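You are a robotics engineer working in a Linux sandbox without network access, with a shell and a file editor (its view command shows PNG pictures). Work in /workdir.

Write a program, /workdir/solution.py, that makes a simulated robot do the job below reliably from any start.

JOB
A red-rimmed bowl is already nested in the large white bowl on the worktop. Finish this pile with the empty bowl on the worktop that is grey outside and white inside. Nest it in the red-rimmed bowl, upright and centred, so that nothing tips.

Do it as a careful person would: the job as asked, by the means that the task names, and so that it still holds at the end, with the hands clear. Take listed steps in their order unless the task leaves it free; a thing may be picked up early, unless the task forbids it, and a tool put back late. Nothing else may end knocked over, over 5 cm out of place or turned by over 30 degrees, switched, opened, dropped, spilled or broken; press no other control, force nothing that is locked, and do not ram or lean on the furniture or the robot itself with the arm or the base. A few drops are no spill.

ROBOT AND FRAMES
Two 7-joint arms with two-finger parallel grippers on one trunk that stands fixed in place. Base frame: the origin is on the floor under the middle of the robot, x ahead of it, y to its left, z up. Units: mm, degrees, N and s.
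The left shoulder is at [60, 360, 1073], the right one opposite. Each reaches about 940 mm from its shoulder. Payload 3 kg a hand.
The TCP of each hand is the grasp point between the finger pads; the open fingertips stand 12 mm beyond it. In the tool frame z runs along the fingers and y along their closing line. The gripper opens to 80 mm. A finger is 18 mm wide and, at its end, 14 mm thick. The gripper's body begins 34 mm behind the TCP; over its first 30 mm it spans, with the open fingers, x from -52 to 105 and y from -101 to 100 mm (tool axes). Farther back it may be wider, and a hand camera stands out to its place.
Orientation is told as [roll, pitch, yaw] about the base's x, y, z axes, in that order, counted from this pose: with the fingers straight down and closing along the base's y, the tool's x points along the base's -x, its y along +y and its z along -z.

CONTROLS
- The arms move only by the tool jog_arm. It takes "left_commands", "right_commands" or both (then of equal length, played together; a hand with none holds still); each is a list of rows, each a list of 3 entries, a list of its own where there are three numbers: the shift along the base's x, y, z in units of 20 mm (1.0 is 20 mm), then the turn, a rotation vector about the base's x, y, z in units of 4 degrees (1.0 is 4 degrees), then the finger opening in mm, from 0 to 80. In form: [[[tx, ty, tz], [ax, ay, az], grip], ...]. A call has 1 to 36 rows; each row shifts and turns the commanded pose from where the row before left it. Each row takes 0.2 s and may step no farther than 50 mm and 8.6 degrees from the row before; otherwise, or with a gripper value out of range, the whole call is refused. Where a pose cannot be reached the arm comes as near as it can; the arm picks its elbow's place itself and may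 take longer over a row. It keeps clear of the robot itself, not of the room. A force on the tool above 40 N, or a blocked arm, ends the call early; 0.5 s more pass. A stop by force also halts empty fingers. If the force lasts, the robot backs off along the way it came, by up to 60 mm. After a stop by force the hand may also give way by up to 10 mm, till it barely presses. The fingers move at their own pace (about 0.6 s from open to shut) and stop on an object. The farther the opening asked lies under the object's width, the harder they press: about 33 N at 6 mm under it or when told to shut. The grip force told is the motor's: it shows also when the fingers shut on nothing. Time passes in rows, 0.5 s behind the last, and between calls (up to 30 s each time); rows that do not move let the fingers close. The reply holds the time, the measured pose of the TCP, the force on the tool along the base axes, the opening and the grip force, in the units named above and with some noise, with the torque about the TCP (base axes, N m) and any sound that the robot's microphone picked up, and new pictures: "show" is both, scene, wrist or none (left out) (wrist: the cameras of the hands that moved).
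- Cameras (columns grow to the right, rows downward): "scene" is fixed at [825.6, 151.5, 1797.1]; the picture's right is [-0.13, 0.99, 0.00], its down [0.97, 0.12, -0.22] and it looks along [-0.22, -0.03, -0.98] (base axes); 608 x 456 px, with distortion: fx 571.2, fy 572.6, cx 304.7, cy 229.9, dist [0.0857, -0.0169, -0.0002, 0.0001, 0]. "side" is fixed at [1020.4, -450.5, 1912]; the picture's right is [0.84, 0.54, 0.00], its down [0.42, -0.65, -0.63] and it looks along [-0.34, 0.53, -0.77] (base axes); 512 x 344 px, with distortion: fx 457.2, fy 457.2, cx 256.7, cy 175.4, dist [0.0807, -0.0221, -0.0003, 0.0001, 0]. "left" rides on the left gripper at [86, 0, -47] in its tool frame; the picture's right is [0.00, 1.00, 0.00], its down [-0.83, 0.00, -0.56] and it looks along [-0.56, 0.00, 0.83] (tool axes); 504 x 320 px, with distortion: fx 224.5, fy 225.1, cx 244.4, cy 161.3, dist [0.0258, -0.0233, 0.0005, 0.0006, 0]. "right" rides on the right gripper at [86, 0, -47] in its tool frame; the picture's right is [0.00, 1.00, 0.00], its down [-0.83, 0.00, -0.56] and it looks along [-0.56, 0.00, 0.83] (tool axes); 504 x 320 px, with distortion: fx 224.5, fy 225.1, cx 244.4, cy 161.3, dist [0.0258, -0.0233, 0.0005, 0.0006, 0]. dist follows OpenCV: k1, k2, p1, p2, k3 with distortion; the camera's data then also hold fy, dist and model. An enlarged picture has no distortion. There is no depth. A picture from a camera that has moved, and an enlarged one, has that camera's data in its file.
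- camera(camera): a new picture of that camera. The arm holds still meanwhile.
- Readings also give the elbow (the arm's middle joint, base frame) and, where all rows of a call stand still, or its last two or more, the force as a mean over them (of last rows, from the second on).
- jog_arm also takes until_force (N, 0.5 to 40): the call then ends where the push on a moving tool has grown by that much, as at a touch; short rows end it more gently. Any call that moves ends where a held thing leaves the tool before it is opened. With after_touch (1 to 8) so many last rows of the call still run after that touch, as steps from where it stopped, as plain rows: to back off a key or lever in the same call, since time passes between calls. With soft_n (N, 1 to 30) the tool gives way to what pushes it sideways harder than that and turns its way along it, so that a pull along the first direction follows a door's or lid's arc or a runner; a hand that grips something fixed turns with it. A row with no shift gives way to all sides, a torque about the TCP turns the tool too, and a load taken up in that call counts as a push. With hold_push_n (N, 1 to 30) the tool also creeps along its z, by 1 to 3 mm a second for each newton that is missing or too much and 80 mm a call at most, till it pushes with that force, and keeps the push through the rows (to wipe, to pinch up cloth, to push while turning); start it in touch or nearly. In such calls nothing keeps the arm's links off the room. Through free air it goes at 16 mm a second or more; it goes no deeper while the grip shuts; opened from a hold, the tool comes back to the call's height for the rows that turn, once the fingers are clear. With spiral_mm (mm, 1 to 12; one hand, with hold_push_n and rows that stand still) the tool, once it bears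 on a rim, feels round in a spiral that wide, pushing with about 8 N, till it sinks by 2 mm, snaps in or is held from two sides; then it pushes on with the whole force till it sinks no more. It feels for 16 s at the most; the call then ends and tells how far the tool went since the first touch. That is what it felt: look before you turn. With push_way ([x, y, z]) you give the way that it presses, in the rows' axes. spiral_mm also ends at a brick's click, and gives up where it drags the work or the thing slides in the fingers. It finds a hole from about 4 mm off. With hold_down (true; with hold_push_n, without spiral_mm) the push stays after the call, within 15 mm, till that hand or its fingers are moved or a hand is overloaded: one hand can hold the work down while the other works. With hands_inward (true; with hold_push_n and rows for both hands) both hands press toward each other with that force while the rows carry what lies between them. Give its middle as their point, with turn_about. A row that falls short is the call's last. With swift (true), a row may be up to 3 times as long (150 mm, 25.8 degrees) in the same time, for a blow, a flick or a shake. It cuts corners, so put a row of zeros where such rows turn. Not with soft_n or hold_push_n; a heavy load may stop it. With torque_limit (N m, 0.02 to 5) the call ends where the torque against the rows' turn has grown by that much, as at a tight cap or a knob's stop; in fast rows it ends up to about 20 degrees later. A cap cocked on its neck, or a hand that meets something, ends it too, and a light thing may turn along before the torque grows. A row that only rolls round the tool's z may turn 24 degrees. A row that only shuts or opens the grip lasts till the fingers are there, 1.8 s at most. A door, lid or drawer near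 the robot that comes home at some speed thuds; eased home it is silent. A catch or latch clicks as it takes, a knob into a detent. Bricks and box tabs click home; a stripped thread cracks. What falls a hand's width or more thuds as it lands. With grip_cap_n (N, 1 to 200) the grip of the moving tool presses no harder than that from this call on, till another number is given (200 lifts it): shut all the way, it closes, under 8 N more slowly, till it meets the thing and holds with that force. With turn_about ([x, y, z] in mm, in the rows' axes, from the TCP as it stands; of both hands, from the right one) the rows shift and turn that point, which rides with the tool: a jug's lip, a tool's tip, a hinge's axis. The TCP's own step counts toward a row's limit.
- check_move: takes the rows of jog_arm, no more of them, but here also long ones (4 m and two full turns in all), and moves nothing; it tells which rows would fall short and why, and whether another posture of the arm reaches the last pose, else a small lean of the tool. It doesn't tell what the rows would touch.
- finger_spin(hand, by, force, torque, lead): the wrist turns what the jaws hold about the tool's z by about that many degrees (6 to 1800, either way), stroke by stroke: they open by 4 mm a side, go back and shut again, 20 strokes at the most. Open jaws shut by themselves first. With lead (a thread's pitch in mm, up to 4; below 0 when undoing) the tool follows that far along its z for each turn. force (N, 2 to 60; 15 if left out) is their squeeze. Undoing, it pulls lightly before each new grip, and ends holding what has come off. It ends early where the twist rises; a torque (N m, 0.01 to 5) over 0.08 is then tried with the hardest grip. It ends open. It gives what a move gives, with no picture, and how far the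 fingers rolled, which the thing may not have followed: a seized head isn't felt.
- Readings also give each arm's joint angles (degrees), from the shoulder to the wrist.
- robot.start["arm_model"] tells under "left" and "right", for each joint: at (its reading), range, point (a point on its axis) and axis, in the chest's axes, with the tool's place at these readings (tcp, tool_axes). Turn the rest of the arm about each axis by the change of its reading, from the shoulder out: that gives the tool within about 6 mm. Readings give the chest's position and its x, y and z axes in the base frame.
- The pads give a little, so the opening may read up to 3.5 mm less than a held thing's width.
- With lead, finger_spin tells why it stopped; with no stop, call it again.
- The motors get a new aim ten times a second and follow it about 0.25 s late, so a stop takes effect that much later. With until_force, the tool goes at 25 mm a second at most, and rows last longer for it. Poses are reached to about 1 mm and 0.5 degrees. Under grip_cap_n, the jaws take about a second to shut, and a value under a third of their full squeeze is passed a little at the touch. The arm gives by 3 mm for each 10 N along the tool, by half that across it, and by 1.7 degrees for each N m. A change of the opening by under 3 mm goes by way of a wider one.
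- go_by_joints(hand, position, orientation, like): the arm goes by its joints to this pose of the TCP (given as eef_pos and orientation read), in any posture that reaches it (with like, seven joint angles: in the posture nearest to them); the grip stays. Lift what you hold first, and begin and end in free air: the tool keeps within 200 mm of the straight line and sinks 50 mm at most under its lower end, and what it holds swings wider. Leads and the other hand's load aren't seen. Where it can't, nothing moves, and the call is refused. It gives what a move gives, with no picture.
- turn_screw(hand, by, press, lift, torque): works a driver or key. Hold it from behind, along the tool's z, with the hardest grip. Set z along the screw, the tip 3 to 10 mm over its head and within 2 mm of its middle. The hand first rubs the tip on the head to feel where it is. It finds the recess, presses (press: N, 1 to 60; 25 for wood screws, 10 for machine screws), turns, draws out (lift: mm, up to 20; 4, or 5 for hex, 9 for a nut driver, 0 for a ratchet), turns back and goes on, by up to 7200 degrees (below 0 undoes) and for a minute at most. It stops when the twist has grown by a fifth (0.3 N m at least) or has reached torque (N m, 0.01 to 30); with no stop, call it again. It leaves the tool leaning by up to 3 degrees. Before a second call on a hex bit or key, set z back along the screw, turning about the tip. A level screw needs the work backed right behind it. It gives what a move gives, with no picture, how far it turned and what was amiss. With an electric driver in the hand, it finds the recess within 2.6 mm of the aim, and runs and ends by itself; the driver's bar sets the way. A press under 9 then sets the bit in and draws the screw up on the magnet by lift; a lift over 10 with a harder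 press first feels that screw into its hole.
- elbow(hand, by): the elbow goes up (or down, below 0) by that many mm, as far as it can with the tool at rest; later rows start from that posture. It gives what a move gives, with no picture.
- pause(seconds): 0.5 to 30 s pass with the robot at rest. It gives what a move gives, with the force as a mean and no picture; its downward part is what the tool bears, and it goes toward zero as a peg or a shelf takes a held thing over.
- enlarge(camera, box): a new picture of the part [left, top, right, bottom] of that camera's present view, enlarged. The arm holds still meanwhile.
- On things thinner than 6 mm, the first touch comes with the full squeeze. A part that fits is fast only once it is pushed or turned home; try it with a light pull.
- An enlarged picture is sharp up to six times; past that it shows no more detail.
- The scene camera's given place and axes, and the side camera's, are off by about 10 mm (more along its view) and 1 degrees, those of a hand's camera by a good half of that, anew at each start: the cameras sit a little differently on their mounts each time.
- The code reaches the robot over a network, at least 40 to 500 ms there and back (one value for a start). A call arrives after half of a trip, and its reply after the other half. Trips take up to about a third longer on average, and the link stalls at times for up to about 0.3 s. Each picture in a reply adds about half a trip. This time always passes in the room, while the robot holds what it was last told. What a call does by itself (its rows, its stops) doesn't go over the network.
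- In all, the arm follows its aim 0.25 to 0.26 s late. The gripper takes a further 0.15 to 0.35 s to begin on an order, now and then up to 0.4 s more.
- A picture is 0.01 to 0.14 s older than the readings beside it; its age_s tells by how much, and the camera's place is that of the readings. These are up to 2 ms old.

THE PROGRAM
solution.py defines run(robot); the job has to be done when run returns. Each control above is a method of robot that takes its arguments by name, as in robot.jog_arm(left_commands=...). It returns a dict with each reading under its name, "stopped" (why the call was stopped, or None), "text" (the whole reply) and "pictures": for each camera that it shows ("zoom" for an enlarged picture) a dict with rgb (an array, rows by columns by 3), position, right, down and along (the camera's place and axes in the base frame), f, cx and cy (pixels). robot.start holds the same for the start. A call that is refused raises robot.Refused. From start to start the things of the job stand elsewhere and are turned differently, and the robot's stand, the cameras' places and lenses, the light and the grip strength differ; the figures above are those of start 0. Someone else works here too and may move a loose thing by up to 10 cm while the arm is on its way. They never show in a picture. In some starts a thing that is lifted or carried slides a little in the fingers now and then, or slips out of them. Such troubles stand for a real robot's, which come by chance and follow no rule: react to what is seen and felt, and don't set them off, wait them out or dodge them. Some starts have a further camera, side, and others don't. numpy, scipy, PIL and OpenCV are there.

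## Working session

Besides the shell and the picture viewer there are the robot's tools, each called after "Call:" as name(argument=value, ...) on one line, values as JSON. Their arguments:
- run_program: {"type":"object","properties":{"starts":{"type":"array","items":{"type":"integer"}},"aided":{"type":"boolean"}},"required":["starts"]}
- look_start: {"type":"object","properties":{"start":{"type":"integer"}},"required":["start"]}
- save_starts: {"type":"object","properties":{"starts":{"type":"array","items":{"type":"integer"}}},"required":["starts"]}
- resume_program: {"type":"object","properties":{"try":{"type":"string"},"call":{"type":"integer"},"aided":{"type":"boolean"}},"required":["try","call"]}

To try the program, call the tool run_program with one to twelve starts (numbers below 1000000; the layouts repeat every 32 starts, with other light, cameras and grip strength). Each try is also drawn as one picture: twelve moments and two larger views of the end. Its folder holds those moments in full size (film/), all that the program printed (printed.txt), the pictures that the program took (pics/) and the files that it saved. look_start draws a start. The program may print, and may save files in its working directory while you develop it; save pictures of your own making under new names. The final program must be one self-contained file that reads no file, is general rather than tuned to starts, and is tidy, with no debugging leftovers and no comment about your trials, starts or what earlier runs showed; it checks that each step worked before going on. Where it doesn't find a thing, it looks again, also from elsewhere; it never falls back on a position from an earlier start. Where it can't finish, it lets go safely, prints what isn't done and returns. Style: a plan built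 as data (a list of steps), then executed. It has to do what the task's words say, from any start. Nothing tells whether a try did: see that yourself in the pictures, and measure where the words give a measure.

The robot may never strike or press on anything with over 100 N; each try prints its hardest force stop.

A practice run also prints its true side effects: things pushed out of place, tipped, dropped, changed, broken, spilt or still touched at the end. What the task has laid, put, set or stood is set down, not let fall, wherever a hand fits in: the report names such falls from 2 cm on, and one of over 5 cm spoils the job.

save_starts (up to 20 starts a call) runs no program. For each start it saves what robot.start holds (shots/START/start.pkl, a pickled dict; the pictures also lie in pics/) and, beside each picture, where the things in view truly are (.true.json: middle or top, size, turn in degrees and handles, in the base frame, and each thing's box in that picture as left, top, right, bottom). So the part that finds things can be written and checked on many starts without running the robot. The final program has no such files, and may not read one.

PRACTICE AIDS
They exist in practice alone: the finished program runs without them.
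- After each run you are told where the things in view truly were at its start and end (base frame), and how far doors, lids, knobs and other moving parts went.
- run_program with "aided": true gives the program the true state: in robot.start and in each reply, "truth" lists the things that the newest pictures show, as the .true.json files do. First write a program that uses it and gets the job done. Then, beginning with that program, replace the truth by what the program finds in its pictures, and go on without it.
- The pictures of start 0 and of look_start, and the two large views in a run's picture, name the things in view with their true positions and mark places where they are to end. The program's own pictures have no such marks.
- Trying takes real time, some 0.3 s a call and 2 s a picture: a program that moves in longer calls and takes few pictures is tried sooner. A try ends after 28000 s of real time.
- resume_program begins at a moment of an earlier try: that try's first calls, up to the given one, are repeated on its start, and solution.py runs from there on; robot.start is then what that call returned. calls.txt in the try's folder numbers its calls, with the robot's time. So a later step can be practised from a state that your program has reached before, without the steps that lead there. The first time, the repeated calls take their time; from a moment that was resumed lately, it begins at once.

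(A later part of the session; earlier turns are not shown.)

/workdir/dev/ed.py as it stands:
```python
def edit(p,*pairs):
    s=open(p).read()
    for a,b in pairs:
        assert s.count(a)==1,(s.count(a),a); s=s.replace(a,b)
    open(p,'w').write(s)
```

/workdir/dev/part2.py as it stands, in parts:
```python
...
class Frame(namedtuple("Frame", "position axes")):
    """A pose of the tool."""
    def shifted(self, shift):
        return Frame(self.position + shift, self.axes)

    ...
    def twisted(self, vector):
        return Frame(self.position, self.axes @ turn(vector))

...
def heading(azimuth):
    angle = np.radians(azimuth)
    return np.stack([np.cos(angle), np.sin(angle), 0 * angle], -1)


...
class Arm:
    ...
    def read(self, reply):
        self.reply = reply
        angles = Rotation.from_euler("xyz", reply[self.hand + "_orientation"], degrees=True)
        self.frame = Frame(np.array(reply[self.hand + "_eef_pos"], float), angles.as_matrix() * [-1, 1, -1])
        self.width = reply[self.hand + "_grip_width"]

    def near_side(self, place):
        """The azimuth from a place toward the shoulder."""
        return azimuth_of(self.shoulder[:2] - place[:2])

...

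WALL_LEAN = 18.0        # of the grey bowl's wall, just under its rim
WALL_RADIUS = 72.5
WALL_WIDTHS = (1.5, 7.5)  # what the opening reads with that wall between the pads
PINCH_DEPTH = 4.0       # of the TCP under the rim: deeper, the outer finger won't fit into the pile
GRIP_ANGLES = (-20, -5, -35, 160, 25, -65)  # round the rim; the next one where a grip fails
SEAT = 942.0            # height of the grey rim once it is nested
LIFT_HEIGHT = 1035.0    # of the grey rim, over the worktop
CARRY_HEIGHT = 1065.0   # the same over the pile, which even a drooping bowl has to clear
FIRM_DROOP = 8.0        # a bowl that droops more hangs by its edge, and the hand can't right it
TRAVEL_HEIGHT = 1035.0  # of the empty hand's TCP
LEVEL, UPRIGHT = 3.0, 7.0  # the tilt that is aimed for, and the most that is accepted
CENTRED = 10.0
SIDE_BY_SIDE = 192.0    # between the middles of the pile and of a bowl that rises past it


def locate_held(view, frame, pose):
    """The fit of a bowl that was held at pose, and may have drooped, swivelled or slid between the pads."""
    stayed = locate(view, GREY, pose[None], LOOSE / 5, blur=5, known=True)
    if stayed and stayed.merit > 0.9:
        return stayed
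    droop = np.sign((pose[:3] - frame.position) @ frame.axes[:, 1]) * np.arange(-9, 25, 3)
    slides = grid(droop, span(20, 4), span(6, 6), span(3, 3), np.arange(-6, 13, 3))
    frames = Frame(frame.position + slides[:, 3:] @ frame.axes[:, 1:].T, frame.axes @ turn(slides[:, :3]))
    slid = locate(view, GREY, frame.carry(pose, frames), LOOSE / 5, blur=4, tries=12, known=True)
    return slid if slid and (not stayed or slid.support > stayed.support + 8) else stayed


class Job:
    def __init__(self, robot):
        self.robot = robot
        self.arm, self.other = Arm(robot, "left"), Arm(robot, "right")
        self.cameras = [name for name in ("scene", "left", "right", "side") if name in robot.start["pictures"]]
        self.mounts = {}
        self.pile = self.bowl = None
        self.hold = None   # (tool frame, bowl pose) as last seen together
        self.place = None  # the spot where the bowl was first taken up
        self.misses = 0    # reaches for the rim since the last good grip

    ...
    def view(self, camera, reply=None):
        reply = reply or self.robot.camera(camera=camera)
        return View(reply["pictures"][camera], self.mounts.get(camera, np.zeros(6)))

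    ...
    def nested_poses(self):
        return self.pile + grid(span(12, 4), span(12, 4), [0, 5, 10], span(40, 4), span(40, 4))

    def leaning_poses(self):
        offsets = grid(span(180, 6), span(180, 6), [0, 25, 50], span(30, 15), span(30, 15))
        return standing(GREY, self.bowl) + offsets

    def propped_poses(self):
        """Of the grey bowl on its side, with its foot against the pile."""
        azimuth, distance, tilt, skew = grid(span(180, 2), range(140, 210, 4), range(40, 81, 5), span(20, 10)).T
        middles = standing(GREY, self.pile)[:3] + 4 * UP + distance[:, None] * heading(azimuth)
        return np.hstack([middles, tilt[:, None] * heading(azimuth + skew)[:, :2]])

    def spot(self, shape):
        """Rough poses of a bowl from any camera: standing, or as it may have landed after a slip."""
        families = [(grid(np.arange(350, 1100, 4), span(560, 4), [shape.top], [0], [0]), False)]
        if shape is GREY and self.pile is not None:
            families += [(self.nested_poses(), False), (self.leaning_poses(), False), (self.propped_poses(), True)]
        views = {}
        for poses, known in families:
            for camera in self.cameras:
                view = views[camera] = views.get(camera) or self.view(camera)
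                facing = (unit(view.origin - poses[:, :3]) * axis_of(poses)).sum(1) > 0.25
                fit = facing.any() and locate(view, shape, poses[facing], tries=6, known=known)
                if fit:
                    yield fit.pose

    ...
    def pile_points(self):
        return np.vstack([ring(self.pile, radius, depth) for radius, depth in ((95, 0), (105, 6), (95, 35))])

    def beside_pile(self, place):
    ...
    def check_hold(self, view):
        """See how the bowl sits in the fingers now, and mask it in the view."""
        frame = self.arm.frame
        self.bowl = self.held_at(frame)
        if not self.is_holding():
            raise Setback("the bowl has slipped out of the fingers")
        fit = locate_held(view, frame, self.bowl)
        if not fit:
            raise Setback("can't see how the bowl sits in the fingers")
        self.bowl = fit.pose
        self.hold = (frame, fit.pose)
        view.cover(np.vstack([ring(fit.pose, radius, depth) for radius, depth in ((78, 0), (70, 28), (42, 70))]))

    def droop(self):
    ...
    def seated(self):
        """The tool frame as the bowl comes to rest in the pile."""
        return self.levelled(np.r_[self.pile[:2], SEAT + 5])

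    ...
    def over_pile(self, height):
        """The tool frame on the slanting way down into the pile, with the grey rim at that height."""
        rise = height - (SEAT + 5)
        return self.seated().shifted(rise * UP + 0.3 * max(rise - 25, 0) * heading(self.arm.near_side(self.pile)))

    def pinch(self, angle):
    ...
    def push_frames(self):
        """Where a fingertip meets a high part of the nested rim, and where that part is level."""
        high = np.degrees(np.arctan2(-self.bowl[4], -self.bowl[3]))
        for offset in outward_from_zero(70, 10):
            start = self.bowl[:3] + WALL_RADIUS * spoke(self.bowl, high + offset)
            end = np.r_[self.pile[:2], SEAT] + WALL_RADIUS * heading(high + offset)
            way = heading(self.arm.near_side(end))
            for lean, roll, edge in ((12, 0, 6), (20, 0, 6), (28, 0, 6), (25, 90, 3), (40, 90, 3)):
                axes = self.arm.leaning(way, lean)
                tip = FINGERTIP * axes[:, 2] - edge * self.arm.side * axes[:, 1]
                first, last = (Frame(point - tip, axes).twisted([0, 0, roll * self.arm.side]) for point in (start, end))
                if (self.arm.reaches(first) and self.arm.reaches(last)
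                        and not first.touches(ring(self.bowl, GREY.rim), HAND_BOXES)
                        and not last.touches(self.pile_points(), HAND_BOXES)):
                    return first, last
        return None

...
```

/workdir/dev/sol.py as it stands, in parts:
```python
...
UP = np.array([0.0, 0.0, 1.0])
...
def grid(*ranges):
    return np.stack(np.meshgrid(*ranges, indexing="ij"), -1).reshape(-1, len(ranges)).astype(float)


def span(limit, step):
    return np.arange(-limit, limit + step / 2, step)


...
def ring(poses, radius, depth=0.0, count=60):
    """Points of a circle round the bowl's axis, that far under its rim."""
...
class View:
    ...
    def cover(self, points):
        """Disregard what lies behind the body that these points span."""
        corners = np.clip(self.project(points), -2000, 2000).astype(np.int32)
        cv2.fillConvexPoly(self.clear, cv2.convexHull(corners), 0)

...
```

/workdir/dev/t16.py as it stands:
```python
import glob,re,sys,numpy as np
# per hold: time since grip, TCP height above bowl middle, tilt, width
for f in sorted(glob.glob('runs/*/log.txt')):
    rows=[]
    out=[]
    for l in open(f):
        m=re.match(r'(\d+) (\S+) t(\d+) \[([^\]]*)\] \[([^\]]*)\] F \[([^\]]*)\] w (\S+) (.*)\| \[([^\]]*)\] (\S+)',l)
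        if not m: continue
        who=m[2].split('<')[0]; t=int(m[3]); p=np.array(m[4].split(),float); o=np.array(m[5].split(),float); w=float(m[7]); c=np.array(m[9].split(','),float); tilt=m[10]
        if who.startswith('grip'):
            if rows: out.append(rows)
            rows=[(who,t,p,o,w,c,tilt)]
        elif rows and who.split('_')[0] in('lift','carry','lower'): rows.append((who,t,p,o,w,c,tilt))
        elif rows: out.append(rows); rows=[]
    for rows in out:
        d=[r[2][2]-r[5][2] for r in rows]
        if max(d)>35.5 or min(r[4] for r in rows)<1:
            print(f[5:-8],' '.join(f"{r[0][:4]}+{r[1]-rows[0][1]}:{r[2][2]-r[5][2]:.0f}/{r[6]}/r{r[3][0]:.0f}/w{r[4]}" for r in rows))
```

```bash
cd /workdir && for d in runs/018*; do echo $d; grep -A2 'carry_to_pile' $d/log.txt | grep -E 'see|carry' | cut -c1-170 | tail -3; done; python dev/t16.py | grep ^018 | cut -c1-260; python dev/mkfault.py 5=drop:90 10=drop:125 2=drop:150 7=pile:lower_bowl:30:40 8=pile:carry_to_pile:-40:80 12=pile:carry_to_pile:70:-60 3=pile:carry_to_pile:-60:-60 4=drop:30
```

```text
runs/018_start0
15 carry_to_pile t52 [ 743.2   93.1 1062.8] [  17.1    0.8 -110.9] F [-0.0 -0.3 -3.2] w 3.7  | [809.0, 66.0, 1030.0] 2 [834.0, 57.0, 865.0] 0
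      see grey 1 [ 808.9   66.9 1063.4   -0.7   -1.5] 0.88 67/81 16/16
      see grey 8316 [ 809.0   65.8 1063.9   -0.5   -2.3] 0.97 77/80 14/14
runs/018_start10
15 carry_to_pile t50 [ 740.7   93.1 1067.4] [  18.3   -1.2 -111.8] F [ 0.1 -0.5 -3.1] w 3.6  | [808.0, 64.0, 1028.0] 2 [834.0, 57.0, 865.0] 0
      see grey 1 [ 808.4   65.0 1062.2    0.1   -1.7] 0.87 82/100 18/18
      see grey 8316 [ 808.4   65.1 1062.2    0.1   -1.7] 0.87 82/100 18/18
runs/018_start12
15 carry_to_pile t49 [ 737.7   94.4 1069.5] [  22.5   -0.3 -109.2] F [ 0.1  0.1 -3.4] w 4.0  | [807.0, 68.0, 1030.0] 1 [834.0, 57.0, 865.0] 0
      see grey 1 [ 808.3   66.7 1063.9    0.3   -0.3] 0.94 111/120 18/18
      see red- 12321 [835.2  55.3 942.3   0.1  -0.0] 1.00 48/48 35/35
runs/018_start2
15 carry_to_pile t46 [ 777.4   59.6 1057.2] [  17.8    0.0 -113.9] F [-0.1 -0.6 -3.5] w 3.2  | [844.0, 32.0, 1023.0] 2 [870.0, 22.0, 865.0] 0
      see grey 1 [ 843.5   32.4 1057.8    0.5    1.3] 0.98 65/67 18/18
      see red- 12321 [868.9  20.5 942.4   0.1   0.0] 0.97 49/49 34/36
runs/018_start67
15 carry_to_pile t47 [ 779.5   61.0 1060.9] [  17.9   -0.3 -111.9] F [ 0.1 -0.2 -3.4] w 3.3  | [845.0, 32.0, 1030.0] 0 [870.0, 21.0, 865.0] 0
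      see grey 1 [ 844.9   33.2 1064.1   -0.2    0.1] 1.00 48/48 15/15
      see red- 12321 [870.5  22.0 942.0   0.1   0.0] 1.00 36/36 34/34
runs/018_start7
15 carry_to_pile t44 [ 777.3  122.8 1063.3] [  18.7   -0.7 -107.5] F [ 0.2 -0.3 -3.5] w 3.3  | [845.0, 98.0, 1029.0] 0 [870.0, 92.0, 865.0] 0
      see grey 1 [ 846.2   99.0 1062.7    0.2    0.3] 0.98 65/67 15/15
      see red- 12321 [870.5  92.2 942.4   0.1   0.1] 1.00 48/48 40/40
runs/018_start71
15 carry_to_pile t45 [ 774.3  123.1 1060.6] [  17.2   -0.5 -105.2] F [ 0.2 -0.0 -3.5] w 3.0  | [842.0, 102.0, 1030.0] 1 [870.0, 92.0, 865.0] 0
      see grey 1 [ 842.1  100.9 1063.8    0.2   -0.2] 0.93 102/113 19/19
      see red- 12321 [869.9  90.6 942.2   0.1  -0.1] 1.00 64/64 40/40
018_start10 grip+0:30/0/r18/w4.8 lift+2:37/1/r18/w4.5 lift+5:37/2/r18/w4.2 carr+9:38/2/r19/w3.6 carr+12:39/2/r18/w3.6 lowe+20:39/1/r19/w3.6 lowe+24:38/1/r19/w3.6 lowe+28:37/0/r19/w3.6
018_start12 grip+0:30/0/r18/w4.6 lift+3:36/2/r18/w4.6 lift+7:46/5/r18/w4.0 carr+10:40/1/r22/w4.0 carr+13:40/1/r22/w4.0 lowe+19:39/0/r23/w4.6 lowe+22:40/0/r23/w4.6 lowe+27:39/0/r23/w4.6
018_start7 grip+0:29/0/r18/w3.3 lift+2:30/1/r18/w3.3 lift+5:36/1/r18/w3.3 carr+7:34/0/r19/w3.3 carr+9:34/0/r19/w3.3 lowe+15:34/0/r19/w3.3 lowe+18:34/0/r19/w3.3 lowe+23:33/1/r19/w3.3
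```

Call:
run_program(starts=[5,10,2,7,8,12,3,4], aided=true)

```text
start 5: the program ran to its end; ended at 143 s after 46 calls; force stops 0; side effects: none; picture: runs/019_start5/film.png
truly, at the start (base frame, mm): cereal bowl middle [706.0, 253.0, 884.0], turned -46.0 degrees; noodle bowl top [870.0, 92.0, 865.0], turned -45.0 degrees; dark red dishcloth middle [565.0, 449.0, 860.0], its own corners [[476.0, 452.0, 857.0], [564.0, 363.0, 857.0], [569.0, 365.0, 863.0], [480.0, 452.0, 863.0]], 52% lying open; domed steel lid middle [485.0, 630.0, 963.0], turned -45.0 degrees
truly, at the end (base frame, mm): cereal bowl middle [867.0, 91.0, 908.0], turned -105.0 degrees; noodle bowl top [867.0, 91.0, 865.0], turned -45.0 degrees; domed steel lid middle [485.0, 630.0, 963.0], turned -45.0 degrees; dark red dishcloth middle [565.0, 449.0, 860.0], its own corners [[476.0, 452.0, 857.0], [564.0, 363.0, 857.0], [569.0, 365.0, 863.0], [480.0, 452.0, 863.0]], 52% lying open; shallow steel pan middle [485.0, 630.0, 896.0], turned -45.0 degrees
truly, parts that move: top right drawer unit drawer slides from 0 (shut) to 495 (open) mm: 0 at the start, 0 to 0 on the way, 0 at the end; second right drawer unit drawer slides from 0 (shut) to 495 (open) mm: 0 at the start, 0 to 0 on the way, 0 at the end
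FAULT ['drop', '90']
Setback at 'carry it to the pile': the bowl has slipped out of the fingers
Nested: the grey bowl leans by 0.4 degrees and is 0.6 mm off the middle.

start 10: the program ran to its end; ended at 188 s after 57 calls; force stops 0; side effects: none; picture: runs/019_start10/film.png
truly, at the start (base frame, mm): cereal bowl middle [621.0, 190.0, 884.0], turned -137.0 degrees; noodle bowl top [834.0, 57.0, 865.0], turned -45.0 degrees; dark red dishcloth middle [530.0, 414.0, 860.0], its own corners [[441.0, 416.0, 857.0], [528.0, 327.0, 857.0], [534.0, 329.0, 863.0], [444.0, 416.0, 863.0]], 52% lying open; domed steel lid middle [449.0, 594.0, 963.0], turned -45.0 degrees; noodle bowl middle [834.0, 57.0, 899.0], turned -45.0 degrees; shallow steel pan middle [449.0, 594.0, 896.0], turned -45.0 degrees; large white bowl middle [834.0, 57.0, 893.0], turned -45.0 degrees; dark steel tray middle [512.0, 556.0, 858.0], turned -45.0 degrees
truly, at the end (base frame, mm): cereal bowl middle [834.0, 55.0, 910.0], turned -154.0 degrees; noodle bowl top [833.0, 55.0, 865.0], turned -44.0 degrees; domed steel lid middle [449.0, 594.0, 963.0], turned -45.0 degrees; dark red dishcloth middle [530.0, 414.0, 860.0], its own corners [[441.0, 416.0, 857.0], [528.0, 327.0, 857.0], [534.0, 329.0, 863.0], [444.0, 416.0, 863.0]], 52% lying open; shallow steel pan middle [449.0, 594.0, 896.0], turned -45.0 degrees; chopper cord middle [495.0, 677.0, 955.0]; dark steel tray middle [512.0, 556.0, 858.0], turned -45.0 degrees
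truly, parts that move: top right drawer unit drawer slides from 0 (shut) to 495 (open) mm: 0 at the start, 0 to 0 on the way, 0 at the end; second right drawer unit drawer slides from 0 (shut) to 495 (open) mm: 0 at the start, 0 to 0 on the way, 0 at the end
FAULT ['drop', '125']
Setback at 'carry it to the pile': the bowl has slipped out of the fingers
Setback at 'lift the bowl': the bowl hangs by its edge
Nested: the grey bowl leans by 0.5 degrees and is 2.0 mm off the middle.

start 2: the program ran to its end; ended at 145 s after 46 calls; force stops 0; side effects: none; picture: runs/019_start2/film.png
truly, at the start (base frame, mm): cereal bowl middle [701.0, 268.0, 884.0], turned -142.0 degrees; noodle bowl top [870.0, 22.0, 865.0], turned -45.0 degrees; dark red dishcloth middle [565.0, 379.0, 860.0], its own corners [[476.0, 381.0, 857.0], [564.0, 292.0, 857.0], [569.0, 294.0, 863.0], [480.0, 381.0, 863.0]], 52% lying open; domed steel lid middle [485.0, 559.0, 963.0], turned -45.0 degrees; shallow steel pan middle [485.0, 559.0, 896.0], turned -45.0 degrees; dark steel tray middle [547.0, 521.0, 858.0], turned -45.0 degrees; chopper cord middle [530.0, 642.0, 955.0]
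truly, at the end (base frame, mm): cereal bowl middle [866.0, 23.0, 908.0], turned -165.0 degrees; noodle bowl top [866.0, 23.0, 865.0], turned -45.0 degrees; domed steel lid middle [485.0, 559.0, 963.0], turned -45.0 degrees; dark red dishcloth middle [565.0, 379.0, 860.0], its own corners [[476.0, 381.0, 857.0], [564.0, 292.0, 857.0], [569.0, 294.0, 863.0], [480.0, 381.0, 863.0]], 52% lying open; chopper cord middle [530.0, 642.0, 955.0]; shallow steel pan middle [485.0, 559.0, 896.0], turned -45.0 degrees; dark steel tray middle [547.0, 521.0, 858.0], turned -45.0 degrees
truly, parts that move: top right drawer unit drawer slides from 0 (shut) to 495 (open) mm: 0 at the start, 0 to 0 on the way, 0 at the end; second right drawer unit drawer slides from 0 (shut) to 495 (open) mm: 0 at the start, 0 to 0 on the way, 0 at the end; cooker power key slides from 0 (shut) to 2 (open) mm: -0 at the start, -0 to -0 on the way, -0 at the end
FAULT ['drop', '150']
Setback at 'carry it to the pile': the bowl has slipped out of the fingers
Nested: the grey bowl leans by 0.5 degrees and is 1.2 mm off the middle.

start 7: the program ran to its end; ended at 150 s after 52 calls; force stops 0; side effects: none; picture: runs/019_start7/film.png
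truly, at the start (base frame, mm): cereal bowl middle [629.0, 222.0, 884.0], turned 99.0 degrees; noodle bowl top [870.0, 92.0, 865.0], turned -45.0 degrees; dark red dishcloth middle [565.0, 449.0, 860.0], its own corners [[476.0, 452.0, 857.0], [564.0, 362.0, 857.0], [569.0, 365.0, 863.0], [480.0, 452.0, 863.0]], 52% lying open; domed steel lid middle [485.0, 629.0, 963.0], turned -45.0 degrees; shallow steel pan middle [485.0, 629.0, 896.0], turned -45.0 degrees
truly, at the end (base frame, mm): cereal bowl middle [868.0, 97.0, 910.0], turned 151.0 degrees; noodle bowl top [869.0, 96.0, 865.0], turned -42.0 degrees; domed steel lid middle [485.0, 629.0, 963.0], turned -45.0 degrees; dark red dishcloth middle [565.0, 449.0, 860.0], its own corners [[476.0, 452.0, 857.0], [564.0, 362.0, 857.0], [569.0, 365.0, 863.0], [480.0, 452.0, 863.0]], 52% lying open; shallow steel pan middle [485.0, 629.0, 896.0], turned -45.0 degrees
truly, parts that move: top right drawer unit drawer slides from 0 (shut) to 495 (open) mm: 0 at the start, 0 to 0 on the way, 0 at the end; second right drawer unit drawer slides from 0 (shut) to 495 (open) mm: 0 at the start, 0 to 0 on the way, 0 at the end
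FAULT ['pile', 'lower_bowl', '30', '40']
Setback at 'lower it into the pile': stopped in row 23 (left hand): the force on the tool changed by as much as was asked; the commanded pose now lies on the row's line, as far along as the tool got
Setback at 'carry it to the pile': stopped in row 1 (left hand): the held thing left the tool; the commanded pose is now the measured one
Nested: the grey bowl leans by 0.7 degrees and is 1.6 mm off the middle.

start 8: the program ran to its end; ended at 88 s after 31 calls; force stops 0; side effects: none; picture: runs/019_start8/film.png
truly, at the start (base frame, mm): cereal bowl middle [699.0, 81.0, 884.0], turned -132.0 degrees; noodle bowl top [905.0, -14.0, 865.0], turned -45.0 degrees; domed steel lid middle [520.0, 523.0, 963.0], turned -45.0 degrees; dark red dishcloth middle [600.0, 343.0, 860.0], its own corners [[512.0, 346.0, 857.0], [599.0, 257.0, 857.0], [605.0, 259.0, 863.0], [515.0, 346.0, 863.0]], 52% lying open; shallow steel pan middle [520.0, 523.0, 896.0], turned -45.0 degrees; dark steel tray middle [582.0, 485.0, 858.0], turned -45.0 degrees; chopper cord middle [565.0, 606.0, 955.0]
truly, at the end (base frame, mm): cereal bowl middle [905.0, -14.0, 909.0], turned -109.0 degrees; noodle bowl top [904.0, -12.0, 865.0], turned -44.0 degrees; domed steel lid middle [520.0, 523.0, 963.0], turned -45.0 degrees; chopper cord middle [565.0, 606.0, 955.0]; shallow steel pan middle [520.0, 523.0, 896.0], turned -45.0 degrees; dark red dishcloth middle [600.0, 343.0, 860.0], its own corners [[512.0, 346.0, 857.0], [599.0, 257.0, 857.0], [605.0, 259.0, 863.0], [515.0, 346.0, 863.0]], 52% lying open; cooker power key middle [310.0, 542.0, 910.0], slid to -0.0 (shut 0.0, open 2.0); dark steel tray middle [582.0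, 485.0, 858.0], turned -45.0 degrees
truly, parts that move: top right drawer unit drawer slides from 0 (shut) to 495 (open) mm: 0 at the start, 0 to 0 on the way, 0 at the end; second right drawer unit drawer slides from 0 (shut) to 495 (open) mm: 0 at the start, 0 to 0 on the way, 0 at the end; cooker power key slides from 0 (shut) to 2 (open) mm: -0 at the start, -0 to -0 on the way, -0 at the end; cooker more key slides from 0 (shut) to 2 (open) mm: -0 at the start, -0 to -0 on the way, -0 at the end
FAULT ['pile', 'carry_to_pile', '-40', '80']
Nested: the grey bowl leans by 2.0 degrees and is 0.3 mm off the middle.

start 12: the program ran to its end; ended at 114 s after 38 calls; force stops 0; side effects: none; picture: runs/019_start12/film.png
truly, at the start (base frame, mm): cereal bowl middle [612.0, 195.0, 884.0], turned 144.0 degrees; noodle bowl top [834.0, 57.0, 865.0], turned -45.0 degrees; dark red dishcloth middle [530.0, 414.0, 860.0], its own corners [[441.0, 416.0, 857.0], [528.0, 327.0, 857.0], [534.0, 329.0, 863.0], [444.0, 416.0, 863.0]], 52% lying open; domed steel lid middle [450.0, 594.0, 963.0], turned -45.0 degrees; dark steel tray middle [512.0, 556.0, 858.0], turned -45.0 degrees
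truly, at the end (base frame, mm): cereal bowl middle [832.0, 58.0, 908.0], turned 153.0 degrees; noodle bowl top [831.0, 58.0, 865.0], turned -46.0 degrees; domed steel lid middle [450.0, 594.0, 963.0], turned -45.0 degrees; dark red dishcloth middle [530.0, 414.0, 860.0], its own corners [[441.0, 416.0, 857.0], [528.0, 327.0, 857.0], [534.0, 329.0, 863.0], [444.0, 416.0, 863.0]], 52% lying open; shallow steel pan middle [450.0, 594.0, 896.0], turned -45.0 degrees; chopper cord middle [495.0, 677.0, 955.0]; dark steel tray middle [512.0, 556.0, 858.0], turned -45.0 degrees
truly, parts that move: top right drawer unit drawer slides from 0 (shut) to 495 (open) mm: 0 at the start, 0 to 0 on the way, 0 at the end; cooker power key slides from 0 (shut) to 2 (open) mm: -0 at the start, -0 to -0 on the way, -0 at the end; second right drawer unit drawer slides from 0 (shut) to 495 (open) mm: 0 at the start, 0 to 0 on the way, 0 at the end
FAULT ['pile', 'carry_to_pile', '70', '-60']
Setback at 'lift the bowl': stopped in row 9 (left hand): the held thing left the tool; the commanded pose is now the measured one
Nested: the grey bowl leans by 1.0 degrees and is 0.9 mm off the middle.

start 3: the program ran to its end; ended at 84 s after 29 calls; force stops 0; side effects: none; picture: runs/019_start3/film.png
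truly, at the start (base frame, mm): cereal bowl middle [688.0, 151.0, 884.0], turned -27.0 degrees; noodle bowl top [870.0, 22.0, 865.0], turned -45.0 degrees; dark red dishcloth middle [565.0, 379.0, 860.0], its own corners [[476.0, 381.0, 857.0], [564.0, 292.0, 857.0], [569.0, 294.0, 863.0], [480.0, 381.0, 863.0]], 52% lying open; noodle bowl middle [870.0, 22.0, 899.0], turned -45.0 degrees; large white bowl middle [870.0, 22.0, 893.0], turned -45.0 degrees; domed steel lid middle [485.0, 559.0, 963.0], turned -45.0 degrees
truly, at the end (base frame, mm): cereal bowl middle [869.0, 23.0, 909.0], turned -11.0 degrees; noodle bowl top [867.0, 23.0, 865.0], turned -45.0 degrees; domed steel lid middle [485.0, 559.0, 963.0], turned -45.0 degrees; dark red dishcloth middle [565.0, 379.0, 860.0], its own corners [[476.0, 381.0, 857.0], [564.0, 292.0, 857.0], [569.0, 294.0, 863.0], [480.0, 381.0, 863.0]], 52% lying open; shallow steel pan middle [485.0, 559.0, 896.0], turned -45.0 degrees; chopper cord middle [530.0, 642.0, 955.0]; dark steel tray middle [547.0, 521.0, 858.0], turned -45.0 degrees
truly, parts that move: top right drawer unit drawer slides from 0 (shut) to 495 (open) mm: 0 at the start, 0 to 0 on the way, 0 at the end; second right drawer unit drawer slides from 0 (shut) to 495 (open) mm: 0 at the start, 0 to 0 on the way, 0 at the end
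FAULT ['pile', 'carry_to_pile', '-60', '-60']
Nested: the grey bowl leans by 2.8 degrees and is 0.8 mm off the middle.

start 4: the program ran to its end; ended at 67 s after 22 calls; force stops 0; side effects: none; picture: runs/019_start4/film.png
truly, at the start (base frame, mm): cereal bowl middle [824.0, 280.0, 884.0], turned 131.0 degrees; noodle bowl top [905.0, -14.0, 865.0], turned -45.0 degrees; domed steel lid middle [520.0, 523.0, 963.0], turned -45.0 degrees; dark red dishcloth middle [600.0, 343.0, 860.0], its own corners [[512.0, 346.0, 857.0], [599.0, 256.0, 857.0], [605.0, 258.0, 863.0], [515.0, 345.0, 863.0]], 52% lying open; shallow steel pan middle [520.0, 523.0, 896.0], turned -45.0 degrees; chopper cord middle [566.0, 606.0, 955.0]; cooker power key middle [311.0, 542.0, 910.0], slid to -0.0 (shut 0.0, open 2.0); dark steel tray middle [583.0, 485.0, 858.0], turned -45.0 degrees
truly, at the end (base frame, mm): cereal bowl middle [904.0, -17.0, 909.0], turned 134.0 degrees; noodle bowl top [905.0, -15.0, 865.0], turned -45.0 degrees; domed steel lid middle [520.0, 523.0, 963.0], turned -45.0 degrees; chopper cord middle [566.0, 606.0, 955.0]; shallow steel pan middle [520.0, 523.0, 896.0], turned -45.0 degrees; dark red dishcloth middle [600.0, 343.0, 860.0], its own corners [[512.0, 346.0, 857.0], [599.0, 256.0, 857.0], [605.0, 258.0, 863.0], [515.0, 345.0, 863.0]], 52% lying open; cooker power key middle [311.0, 542.0, 910.0], slid to -0.0 (shut 0.0, open 2.0); dark steel tray middle [583.0, 485.0, 858.0], turned -45.0 degrees
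truly, parts that move: cooker power key slides from 0 (shut) to 2 (open) mm: -0 at the start, -0 to -0 on the way, -0 at the end; top right drawer unit drawer slides from 0 (shut) to 495 (open) mm: 0 at the start, 0 to 0 on the way, 0 at the end
FAULT ['drop', '30']
Setback at 'carry it to the pile': the bowl has slipped out of the fingers
Nested: the grey bowl leans by 2.5 degrees and is 1.0 mm off the middle.
```

```bash
cd /workdir && python - <<'EOF'
import sys; sys.path.insert(0,'dev')
from ed import edit
s=open('dev/part2.py').read()
a=s.index('WALL_LEAN = 18.0'); b=s.index('def locate_held')
s=s[:a]+'''WALL_LEAN = 18.0           # of the grey bowl's wall, just under its rim
WALL_RADIUS = 72.5
WALL_WIDTHS = (1.5, 7.5)   # what the opening reads with that wall between the pads
PINCH_DEPTH = 4.0          # of the TCP under the rim: deeper, the outer finger won't fit into the pile
FIRM_DROOP = 8.0           # a bowl that droops more hangs by its edge, and the hand can't right it
SEAT = 942.0               # height of the grey rim once it is nested
LIFT_HEIGHT = 1035.0       # of the grey rim over the worktop
CARRY_HEIGHT = 1065.0      # the same over the pile, which even a drooping bowl has to clear
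TRAVEL_HEIGHT = 1035.0     # of the empty hand's TCP
SIDE_BY_SIDE = 192.0       # between the middles of the pile and of a bowl that rises past it
LEVEL, UPRIGHT = 3.0, 7.0  # the tilt that is aimed for, and the most that is accepted
CENTRED = 10.0
GRIP_ANGLES = (-20, -5, -35, 160, 25, -65)  # round the rim; the next one is taken where a grip fails


'''+s[b:]
open('dev/part2.py','w').write(s)
edit('dev/part2.py',
('''        self.cameras = [name for name in ("scene", "left", "right", "side") if name in robot.start["pictures"]]
''','''        self.cameras = [name for name in CAMERAS if name in robot.start["pictures"]]
'''),
('''WALL_LEAN = 18.0  ''','''CAMERAS = ("scene", "left", "right", "side")
WALL_LEAN = 18.0  '''),
('''        azimuth, distance, tilt, skew = grid(span(180, 2), range(140, 210, 4), range(40, 81, 5), span(20, 10)).T
''','''        ways = grid(span(180, 2), range(140, 210, 4), range(40, 81, 5), span(20, 10))
        azimuth, distance, tilt, skew = ways.T
'''),
('''            families += [(self.nested_poses(), False), (self.leaning_poses(), False), (self.propped_poses(), True)]
''','''            families += [(self.nested_poses(), False), (self.leaning_poses(), False),
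                         (self.propped_poses(), True)]
'''),
('''        view.cover(np.vstack([ring(fit.pose, radius, depth) for radius, depth in ((78, 0), (70, 28), (42, 70))]))
''','''        view.cover(np.vstack([ring(fit.pose, *circle) for circle in BOWL_OUTSIDE]))
'''),
('''        return np.vstack([ring(self.pile, radius, depth) for radius, depth in ((95, 0), (105, 6), (95, 35))])
''','''        return np.vstack([ring(self.pile, *circle) for circle in PILE_OUTSIDE])
'''),
('''CAMERAS = ("scene", "left", "right", "side")
''','''CAMERAS = ("scene", "left", "right", "side")
BOWL_OUTSIDE = ((78, 0), (70, 28), (42, 70))  # circles, as radius and depth under the rim
PILE_OUTSIDE = ((95, 0), (105, 6), (95, 35))
'''),
('''        return self.seated().shifted(rise * UP + 0.3 * max(rise - 25, 0) * heading(self.arm.near_side(self.pile)))
''','''        toward_arm = heading(self.arm.near_side(self.pile))
        return self.seated().shifted(rise * UP + 0.3 * max(rise - 25, 0) * toward_arm)
'''),
('''                first, last = (Frame(point - tip, axes).twisted([0, 0, roll * self.arm.side]) for point in (start, end))
''','''                first = Frame(start - tip, axes).twisted([0, 0, roll * self.arm.side])
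                last = first.shifted(end - start)
'''),
('''LIFT_HEIGHT = 1035.0       # of the grey rim over the worktop
CARRY_HEIGHT = 1065.0      # the same over the pile, which even a drooping bowl has to clear
''','''LIFT_HEIGHT = 1035.0       # of the grey rim, where the hold is checked
CARRY_HEIGHT = 1065.0      # of the grey rim: even a drooping bowl then clears the pile
'''),
)
EOF
cat dev/part1.py dev/part2.py > solution.py; cp solution.py dev/sol.py; cp solution.py dev/final_v20.py; awk 'length>110{print FNR": "length}' solution.py
python - <<'EOF'
import ast,re
src=open('/workdir/solution.py').read()
t=ast.parse(src)
names=set()
for n in ast.walk(t):
    if isinstance(n,(ast.FunctionDef,ast.ClassDef)): names.add(n.name)
    if isinstance(n,ast.Name) and isinstance(n.ctx,ast.Store): names.add(n.id)
    if isinstance(n,ast.alias): names.add(n.asname or n.name)
    if isinstance(n,ast.arg): names.add(n.arg)
print([n for n in names if len(re.findall(r'\b'+n+r'\b',src))<2])
EOF
sed -n '378,470p' solution.py
```

```text
['run']
        return stop

    def go(self, *arguments, **options):
        """A move that has to arrive."""
        stop = self.move(*arguments, **options)
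        if stop:
            raise Setback(stop)


# ---------------------------------------------------------------- the job

CAMERAS = ("scene", "left", "right", "side")
BOWL_OUTSIDE = ((78, 0), (70, 28), (42, 70))  # circles, as radius and depth under the rim
PILE_OUTSIDE = ((95, 0), (105, 6), (95, 35))
WALL_LEAN = 18.0           # of the grey bowl's wall, just under its rim
WALL_RADIUS = 72.5
WALL_WIDTHS = (1.5, 7.5)   # what the opening reads with that wall between the pads
PINCH_DEPTH = 4.0          # of the TCP under the rim: deeper, the outer finger won't fit into the pile
FIRM_DROOP = 8.0           # a bowl that droops more hangs by its edge, and the hand can't right it
SEAT = 942.0               # height of the grey rim once it is nested
LIFT_HEIGHT = 1035.0       # of the grey rim, where the hold is checked
CARRY_HEIGHT = 1065.0      # of the grey rim: even a drooping bowl then clears the pile
TRAVEL_HEIGHT = 1035.0     # of the empty hand's TCP
SIDE_BY_SIDE = 192.0       # between the middles of the pile and of a bowl that rises past it
LEVEL, UPRIGHT = 3.0, 7.0  # the tilt that is aimed for, and the most that is accepted
CENTRED = 10.0
GRIP_ANGLES = (-20, -5, -35, 160, 25, -65)  # round the rim; the next one is taken where a grip fails


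def locate_held(view, frame, pose):
    """The fit of a bowl that was held at pose, and may have drooped, swivelled or slid between the pads."""
    stayed = locate(view, GREY, pose[None], LOOSE / 5, blur=5, known=True)
    if stayed and stayed.merit > 0.9:
        return stayed
    droop = np.sign((pose[:3] - frame.position) @ frame.axes[:, 1]) * np.arange(-9, 25, 3)
    slides = grid(droop, span(20, 4), span(6, 6), span(3, 3), np.arange(-6, 13, 3))
    frames = Frame(frame.position + slides[:, 3:] @ frame.axes[:, 1:].T, frame.axes @ turn(slides[:, :3]))
    slid = locate(view, GREY, frame.carry(pose, frames), LOOSE / 5, blur=4, tries=12, known=True)
    return slid if slid and (not stayed or slid.support > stayed.support + 8) else stayed


class Job:
    def __init__(self, robot):
        self.robot = robot
        self.arm, self.other = Arm(robot, "left"), Arm(robot, "right")
        self.cameras = [name for name in CAMERAS if name in robot.start["pictures"]]
        self.mounts = {}
        self.pile = self.bowl = None
        self.hold = None   # (tool frame, bowl pose) as last seen together
        self.place = None  # the spot where the bowl was first taken up
        self.misses = 0    # reaches for the rim since the last good grip

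    # ---- looking

    def view(self, camera, reply=None):
        reply = reply or self.robot.camera(camera=camera)
        return View(reply["pictures"][camera], self.mounts.get(camera, np.zeros(6)))

    def look_from(self, frame, **options):
        self.arm.go(frame, show="wrist", **options)
        return self.view(self.arm.hand, self.arm.reply)

    def viewpoint(self, pose, distance=130.0):
        """A tool frame from which the hand's camera looks into a bowl; it follows a part of its lean."""
        near = self.arm.near_side(pose)
        pose = np.r_[pose[:2], max(pose[2], GREY.top), pose[3:] / max(2, tilt_of(pose) / 15)]
        way = spoke(pose, near)
        axes = self.arm.leaning(way, WALL_LEAN, axis_of(pose))
        frame = Frame(pose[:3] + 60 * way + 25 * axes[:, 0], axes).backed(distance)
        frame = frame.shifted(max(TRAVEL_HEIGHT - frame.position[2], 0) * UP)
        for _ in range(30):
            if not self.arm.reaches(frame):
                frame = frame.shifted(10 * heading(near))
        return frame

    def nested_poses(self):
        return self.pile + grid(span(12, 4), span(12, 4), [0, 5, 10], span(40, 4), span(40, 4))

    def leaning_poses(self):
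        offsets = grid(span(180, 6), span(180, 6), [0, 25, 50], span(30, 15), span(30, 15))
        return standing(GREY, self.bowl) + offsets

    def propped_poses(self):
        """Of the grey bowl on its side, with its foot against the pile."""
        ways = grid(span(180, 2), range(140, 210, 4), range(40, 81, 5), span(20, 10))
        azimuth, distance, tilt, skew = ways.T
        middles = standing(GREY, self.pile)[:3] + 4 * UP + distance[:, None] * heading(azimuth)
        return np.hstack([middles, tilt[:, None] * heading(azimuth + skew)[:, :2]])

    def spot(self, shape):
        """Rough poses of a bowl from any camera: standing, or as it may have landed after a slip."""
        families = [(grid(np.arange(350, 1100, 4), span(560, 4), [shape.top], [0], [0]), False)]
        if shape is GREY and self.pile is not None:
```

Call:
run_program(starts=[16,17,18,19,20,21])

```text
start 16: the program ran to its end; ended at 68 s after 22 calls; force stops 0; side effects: none; picture: runs/020_start16/film.png
truly, at the start (base frame, mm): cereal bowl middle [643.0, 176.0, 884.0], turned -17.0 degrees; noodle bowl top [905.0, 57.0, 865.0], turned -45.0 degrees; dark red dishcloth middle [600.0, 414.0, 860.0], its own corners [[512.0, 417.0, 857.0], [599.0, 327.0, 857.0], [605.0, 329.0, 863.0], [515.0, 416.0, 863.0]], 52% lying open; domed steel lid middle [520.0, 594.0, 963.0], turned -45.0 degrees
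truly, at the end (base frame, mm): cereal bowl middle [898.0, 56.0, 909.0], turned 0.0 degrees; noodle bowl top [900.0, 58.0, 865.0], turned -45.0 degrees; domed steel lid middle [520.0, 594.0, 963.0], turned -45.0 degrees; dark red dishcloth middle [600.0, 414.0, 860.0], its own corners [[512.0, 417.0, 857.0], [599.0, 327.0, 857.0], [605.0, 329.0, 863.0], [515.0, 416.0, 863.0]], 52% lying open; shallow steel pan middle [520.0, 594.0, 896.0], turned -45.0 degrees; chopper cord middle [565.0, 677.0, 955.0]
truly, parts that move: top right drawer unit drawer slides from 0 (shut) to 495 (open) mm: 0 at the start, 0 to 0 on the way, 0 at the end; second right drawer unit drawer slides from 0 (shut) to 495 (open) mm: 0 at the start, 0 to 0 on the way, 0 at the end
Nested: the grey bowl leans by 2.0 degrees and is 1.8 mm off the middle.

start 17: the program ran to its end; ended at 172 s after 53 calls; force stops 0; side effects: none; picture: runs/020_start17/film.png
truly, at the start (base frame, mm): cereal bowl middle [781.0, 241.0, 884.0], turned -116.0 degrees; noodle bowl top [905.0, -14.0, 865.0], turned -45.0 degrees; dark red dishcloth middle [600.0, 343.0, 860.0], its own corners [[512.0, 346.0, 857.0], [599.0, 257.0, 857.0], [605.0, 259.0, 863.0], [515.0, 346.0, 863.0]], 52% lying open; domed steel lid middle [520.0, 523.0, 963.0], turned -45.0 degrees; shallow steel pan middle [520.0, 523.0, 896.0], turned -45.0 degrees; dark steel tray middle [582.0, 485.0, 858.0], turned -45.0 degrees; chopper cord middle [565.0, 606.0, 955.0]
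truly, at the end (base frame, mm): cereal bowl middle [905.0, -12.0, 909.0], turned -90.0 degrees; noodle bowl top [904.0, -15.0, 865.0], turned -48.0 degrees; domed steel lid middle [520.0, 523.0, 963.0], turned -45.0 degrees; chopper cord middle [565.0, 606.0, 955.0]; shallow steel pan middle [520.0, 523.0, 896.0], turned -45.0 degrees; dark red dishcloth middle [600.0, 343.0, 860.0], its own corners [[512.0, 346.0, 857.0], [599.0, 257.0, 857.0], [605.0, 259.0, 863.0], [515.0, 346.0, 863.0]], 52% lying open; cooker power key middle [310.0, 542.0, 910.0], slid to -0.0 (shut 0.0, open 2.0); dark steel tray middle [582.0, 485.0, 858.0], turned -45.0 degrees
truly, parts that move: top right drawer unit drawer slides from 0 (shut) to 495 (open) mm: 0 at the start, 0 to 0 on the way, 0 at the end; second right drawer unit drawer slides from 0 (shut) to 495 (open) mm: 0 at the start, 0 to 0 on the way, 0 at the end; cooker power key slides from 0 (shut) to 2 (open) mm: -0 at the start, -0 to -0 on the way, -0 at the end
Setback at 'carry it to the pile': stopped in row 5 (left hand): the held thing left the tool; the commanded pose is now the measured one
Setback at 'lift the bowl': the bowl hangs by its edge
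Setback at 'carry it to the pile': stopped in row 1 (left hand): the held thing left the tool; the commanded pose is now the measured one
Nested: the grey bowl leans by 2.9 degrees and is 2.0 mm off the middle.

start 18: the program ran to its end; ended at 93 s after 28 calls; force stops 0; side effects: none; picture: runs/020_start18/film.png
truly, at the start (base frame, mm): cereal bowl middle [694.0, 113.0, 884.0], turned -176.0 degrees; noodle bowl top [905.0, -14.0, 865.0], turned -45.0 degrees; domed steel lid middle [520.0, 523.0, 963.0], turned -45.0 degrees; dark red dishcloth middle [600.0, 343.0, 860.0], its own corners [[512.0, 346.0, 857.0], [599.0, 257.0, 857.0], [605.0, 259.0, 863.0], [515.0, 346.0, 863.0]], 52% lying open; shallow steel pan middle [520.0, 523.0, 896.0], turned -45.0 degrees; dark steel tray middle [582.0, 485.0, 858.0], turned -45.0 degrees; chopper cord middle [565.0, 606.0, 955.0]; cooker power key middle [310.0, 542.0, 910.0], slid to -0.0 (shut 0.0, open 2.0); cooker more key middle [287.0, 566.0, 910.0], slid to -0.0 (shut 0.0, open 2.0)
truly, at the end (base frame, mm): cereal bowl middle [902.0, -13.0, 909.0], turned -161.0 degrees; noodle bowl top [903.0, -13.0, 865.0], turned -44.0 degrees; domed steel lid middle [520.0, 523.0, 963.0], turned -45.0 degrees; chopper cord middle [565.0, 606.0, 955.0]; shallow steel pan middle [520.0, 523.0, 896.0], turned -45.0 degrees; dark red dishcloth middle [600.0, 343.0, 860.0], its own corners [[512.0, 346.0, 857.0], [599.0, 257.0, 857.0], [605.0, 259.0, 863.0], [515.0, 346.0, 863.0]], 52% lying open; cooker power key middle [310.0, 542.0, 910.0], slid to -0.0 (shut 0.0, open 2.0); dark steel tray middle [582.0, 485.0, 858.0], turned -45.0 degrees; cooker more key middle [287.0, 566.0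, 910.0], slid to -0.0 (shut 0.0, open 2.0)
truly, parts that move: cooker power key slides from 0 (shut) to 2 (open) mm: -0 at the start, -0 to -0 on the way, -0 at the end; cooker more key slides from 0 (shut) to 2 (open) mm: -0 at the start, -0 to -0 on the way, -0 at the end; top right drawer unit drawer slides from 0 (shut) to 495 (open) mm: 0 at the start, 0 to 0 on the way, 0 at the end; second right drawer unit drawer slides from 0 (shut) to 495 (open) mm: 0 at the start, 0 to 0 on the way, 0 at the end
Nested: the grey bowl leans by 0.3 degrees and is 1.5 mm off the middle.

start 19: the program ran to its end; ended at 82 s after 28 calls; force stops 0; side effects: none; picture: runs/020_start19/film.png
truly, at the start (base frame, mm): cereal bowl middle [756.0, 213.0, 884.0], turned 57.0 degrees; noodle bowl top [905.0, 57.0, 865.0], turned -45.0 degrees; dark red dishcloth middle [600.0, 414.0, 860.0], its own corners [[512.0, 416.0, 857.0], [599.0, 327.0, 857.0], [605.0, 329.0, 863.0], [515.0, 416.0, 863.0]], 52% lying open; domed steel lid middle [520.0, 594.0, 963.0], turned -45.0 degrees
truly, at the end (base frame, mm): cereal bowl middle [902.0, 57.0, 908.0], turned 75.0 degrees; noodle bowl top [902.0, 57.0, 865.0], turned -45.0 degrees; domed steel lid middle [520.0, 594.0, 963.0], turned -45.0 degrees; dark red dishcloth middle [600.0, 414.0, 860.0], its own corners [[512.0, 416.0, 857.0], [599.0, 327.0, 857.0], [605.0, 329.0, 863.0], [515.0, 416.0, 863.0]], 52% lying open; shallow steel pan middle [520.0, 594.0, 896.0], turned -45.0 degrees; chopper cord middle [566.0, 677.0, 955.0]; dark steel tray middle [583.0, 556.0, 858.0], turned -45.0 degrees
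truly, parts that move: top right drawer unit drawer slides from 0 (shut) to 495 (open) mm: 0 at the start, 0 to 0 on the way, 0 at the end; second right drawer unit drawer slides from 0 (shut) to 495 (open) mm: 0 at the start, 0 to 0 on the way, 0 at the end
Nested: the grey bowl leans by 1.0 degrees and is 1.5 mm off the middle.

start 20: the program ran to its end; ended at 69 s after 22 calls; force stops 0; side effects: none; picture: runs/020_start20/film.png
truly, at the start (base frame, mm): cereal bowl middle [731.0, 347.0, 884.0], turned -26.0 degrees; noodle bowl top [870.0, 92.0, 865.0], turned -45.0 degrees; dark red dishcloth middle [565.0, 449.0, 860.0], its own corners [[476.0, 452.0, 857.0], [564.0, 363.0, 857.0], [569.0, 365.0, 863.0], [480.0, 452.0, 863.0]], 52% lying open; domed steel lid middle [485.0, 630.0, 963.0], turned -45.0 degrees; shallow steel pan middle [485.0, 630.0, 896.0], turned -45.0 degrees; dark steel tray middle [547.0, 591.0, 858.0], turned -45.0 degrees; cooker power key middle [275.0, 648.0, 910.0], slid to -0.0 (shut 0.0, open 2.0); noodle bowl middle [870.0, 92.0, 899.0], turned -45.0 degrees
truly, at the end (base frame, mm): cereal bowl middle [866.0, 94.0, 908.0], turned -24.0 degrees; noodle bowl top [867.0, 93.0, 865.0], turned -44.0 degrees; domed steel lid middle [485.0, 630.0, 963.0], turned -45.0 degrees; dark red dishcloth middle [565.0, 449.0, 860.0], its own corners [[476.0, 452.0, 857.0], [564.0, 363.0, 857.0], [569.0, 365.0, 863.0], [480.0, 452.0, 863.0]], 52% lying open; shallow steel pan middle [485.0, 630.0, 896.0], turned -45.0 degrees
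truly, parts that move: cooker power key slides from 0 (shut) to 2 (open) mm: -0 at the start, -0 to -0 on the way, -0 at the end; top right drawer unit drawer slides from 0 (shut) to 495 (open) mm: 0 at the start, 0 to 0 on the way, 0 at the end; second right drawer unit drawer slides from 0 (shut) to 495 (open) mm: 0 at the start, 0 to 0 on the way, 0 at the end
Nested: the grey bowl leans by 0.7 degrees and is 1.3 mm off the middle.

start 21: the program ran to its end; ended at 72 s after 22 calls; force stops 0; side effects: none; picture: runs/020_start21/film.png
truly, at the start (base frame, mm): cereal bowl middle [744.0, 308.0, 884.0], turned -146.0 degrees; noodle bowl top [834.0, 57.0, 865.0], turned -45.0 degrees; domed steel lid middle [450.0, 594.0, 963.0], turned -45.0 degrees; dark red dishcloth middle [530.0, 414.0, 860.0], its own corners [[441.0, 416.0, 857.0], [528.0, 327.0, 857.0], [534.0, 329.0, 863.0], [444.0, 416.0, 863.0]], 52% lying open; chopper cord middle [495.0, 677.0, 955.0]; shallow steel pan middle [450.0, 594.0, 896.0], turned -45.0 degrees; dark steel tray middle [512.0, 556.0, 858.0], turned -45.0 degrees
truly, at the end (base frame, mm): cereal bowl middle [830.0, 59.0, 908.0], turned -146.0 degrees; noodle bowl top [831.0, 58.0, 865.0], turned -45.0 degrees; domed steel lid middle [450.0, 594.0, 963.0], turned -45.0 degrees; dark red dishcloth middle [530.0, 414.0, 860.0], its own corners [[441.0, 416.0, 857.0], [528.0, 327.0, 857.0], [534.0, 329.0, 863.0], [444.0, 416.0, 863.0]], 52% lying open; shallow steel pan middle [450.0, 594.0, 896.0], turned -45.0 degrees; chopper cord middle [495.0, 677.0, 955.0]; dark steel tray middle [512.0, 556.0, 858.0], turned -45.0 degrees
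truly, parts that move: top right drawer unit drawer slides from 0 (shut) to 495 (open) mm: 0 at the start, 0 to 0 on the way, 0 at the end; second right drawer unit drawer slides from 0 (shut) to 495 (open) mm: 0 at the start, 0 to 0 on the way, 0 at the end
Nested: the grey bowl leans by 1.5 degrees and is 1.6 mm off the middle.
```

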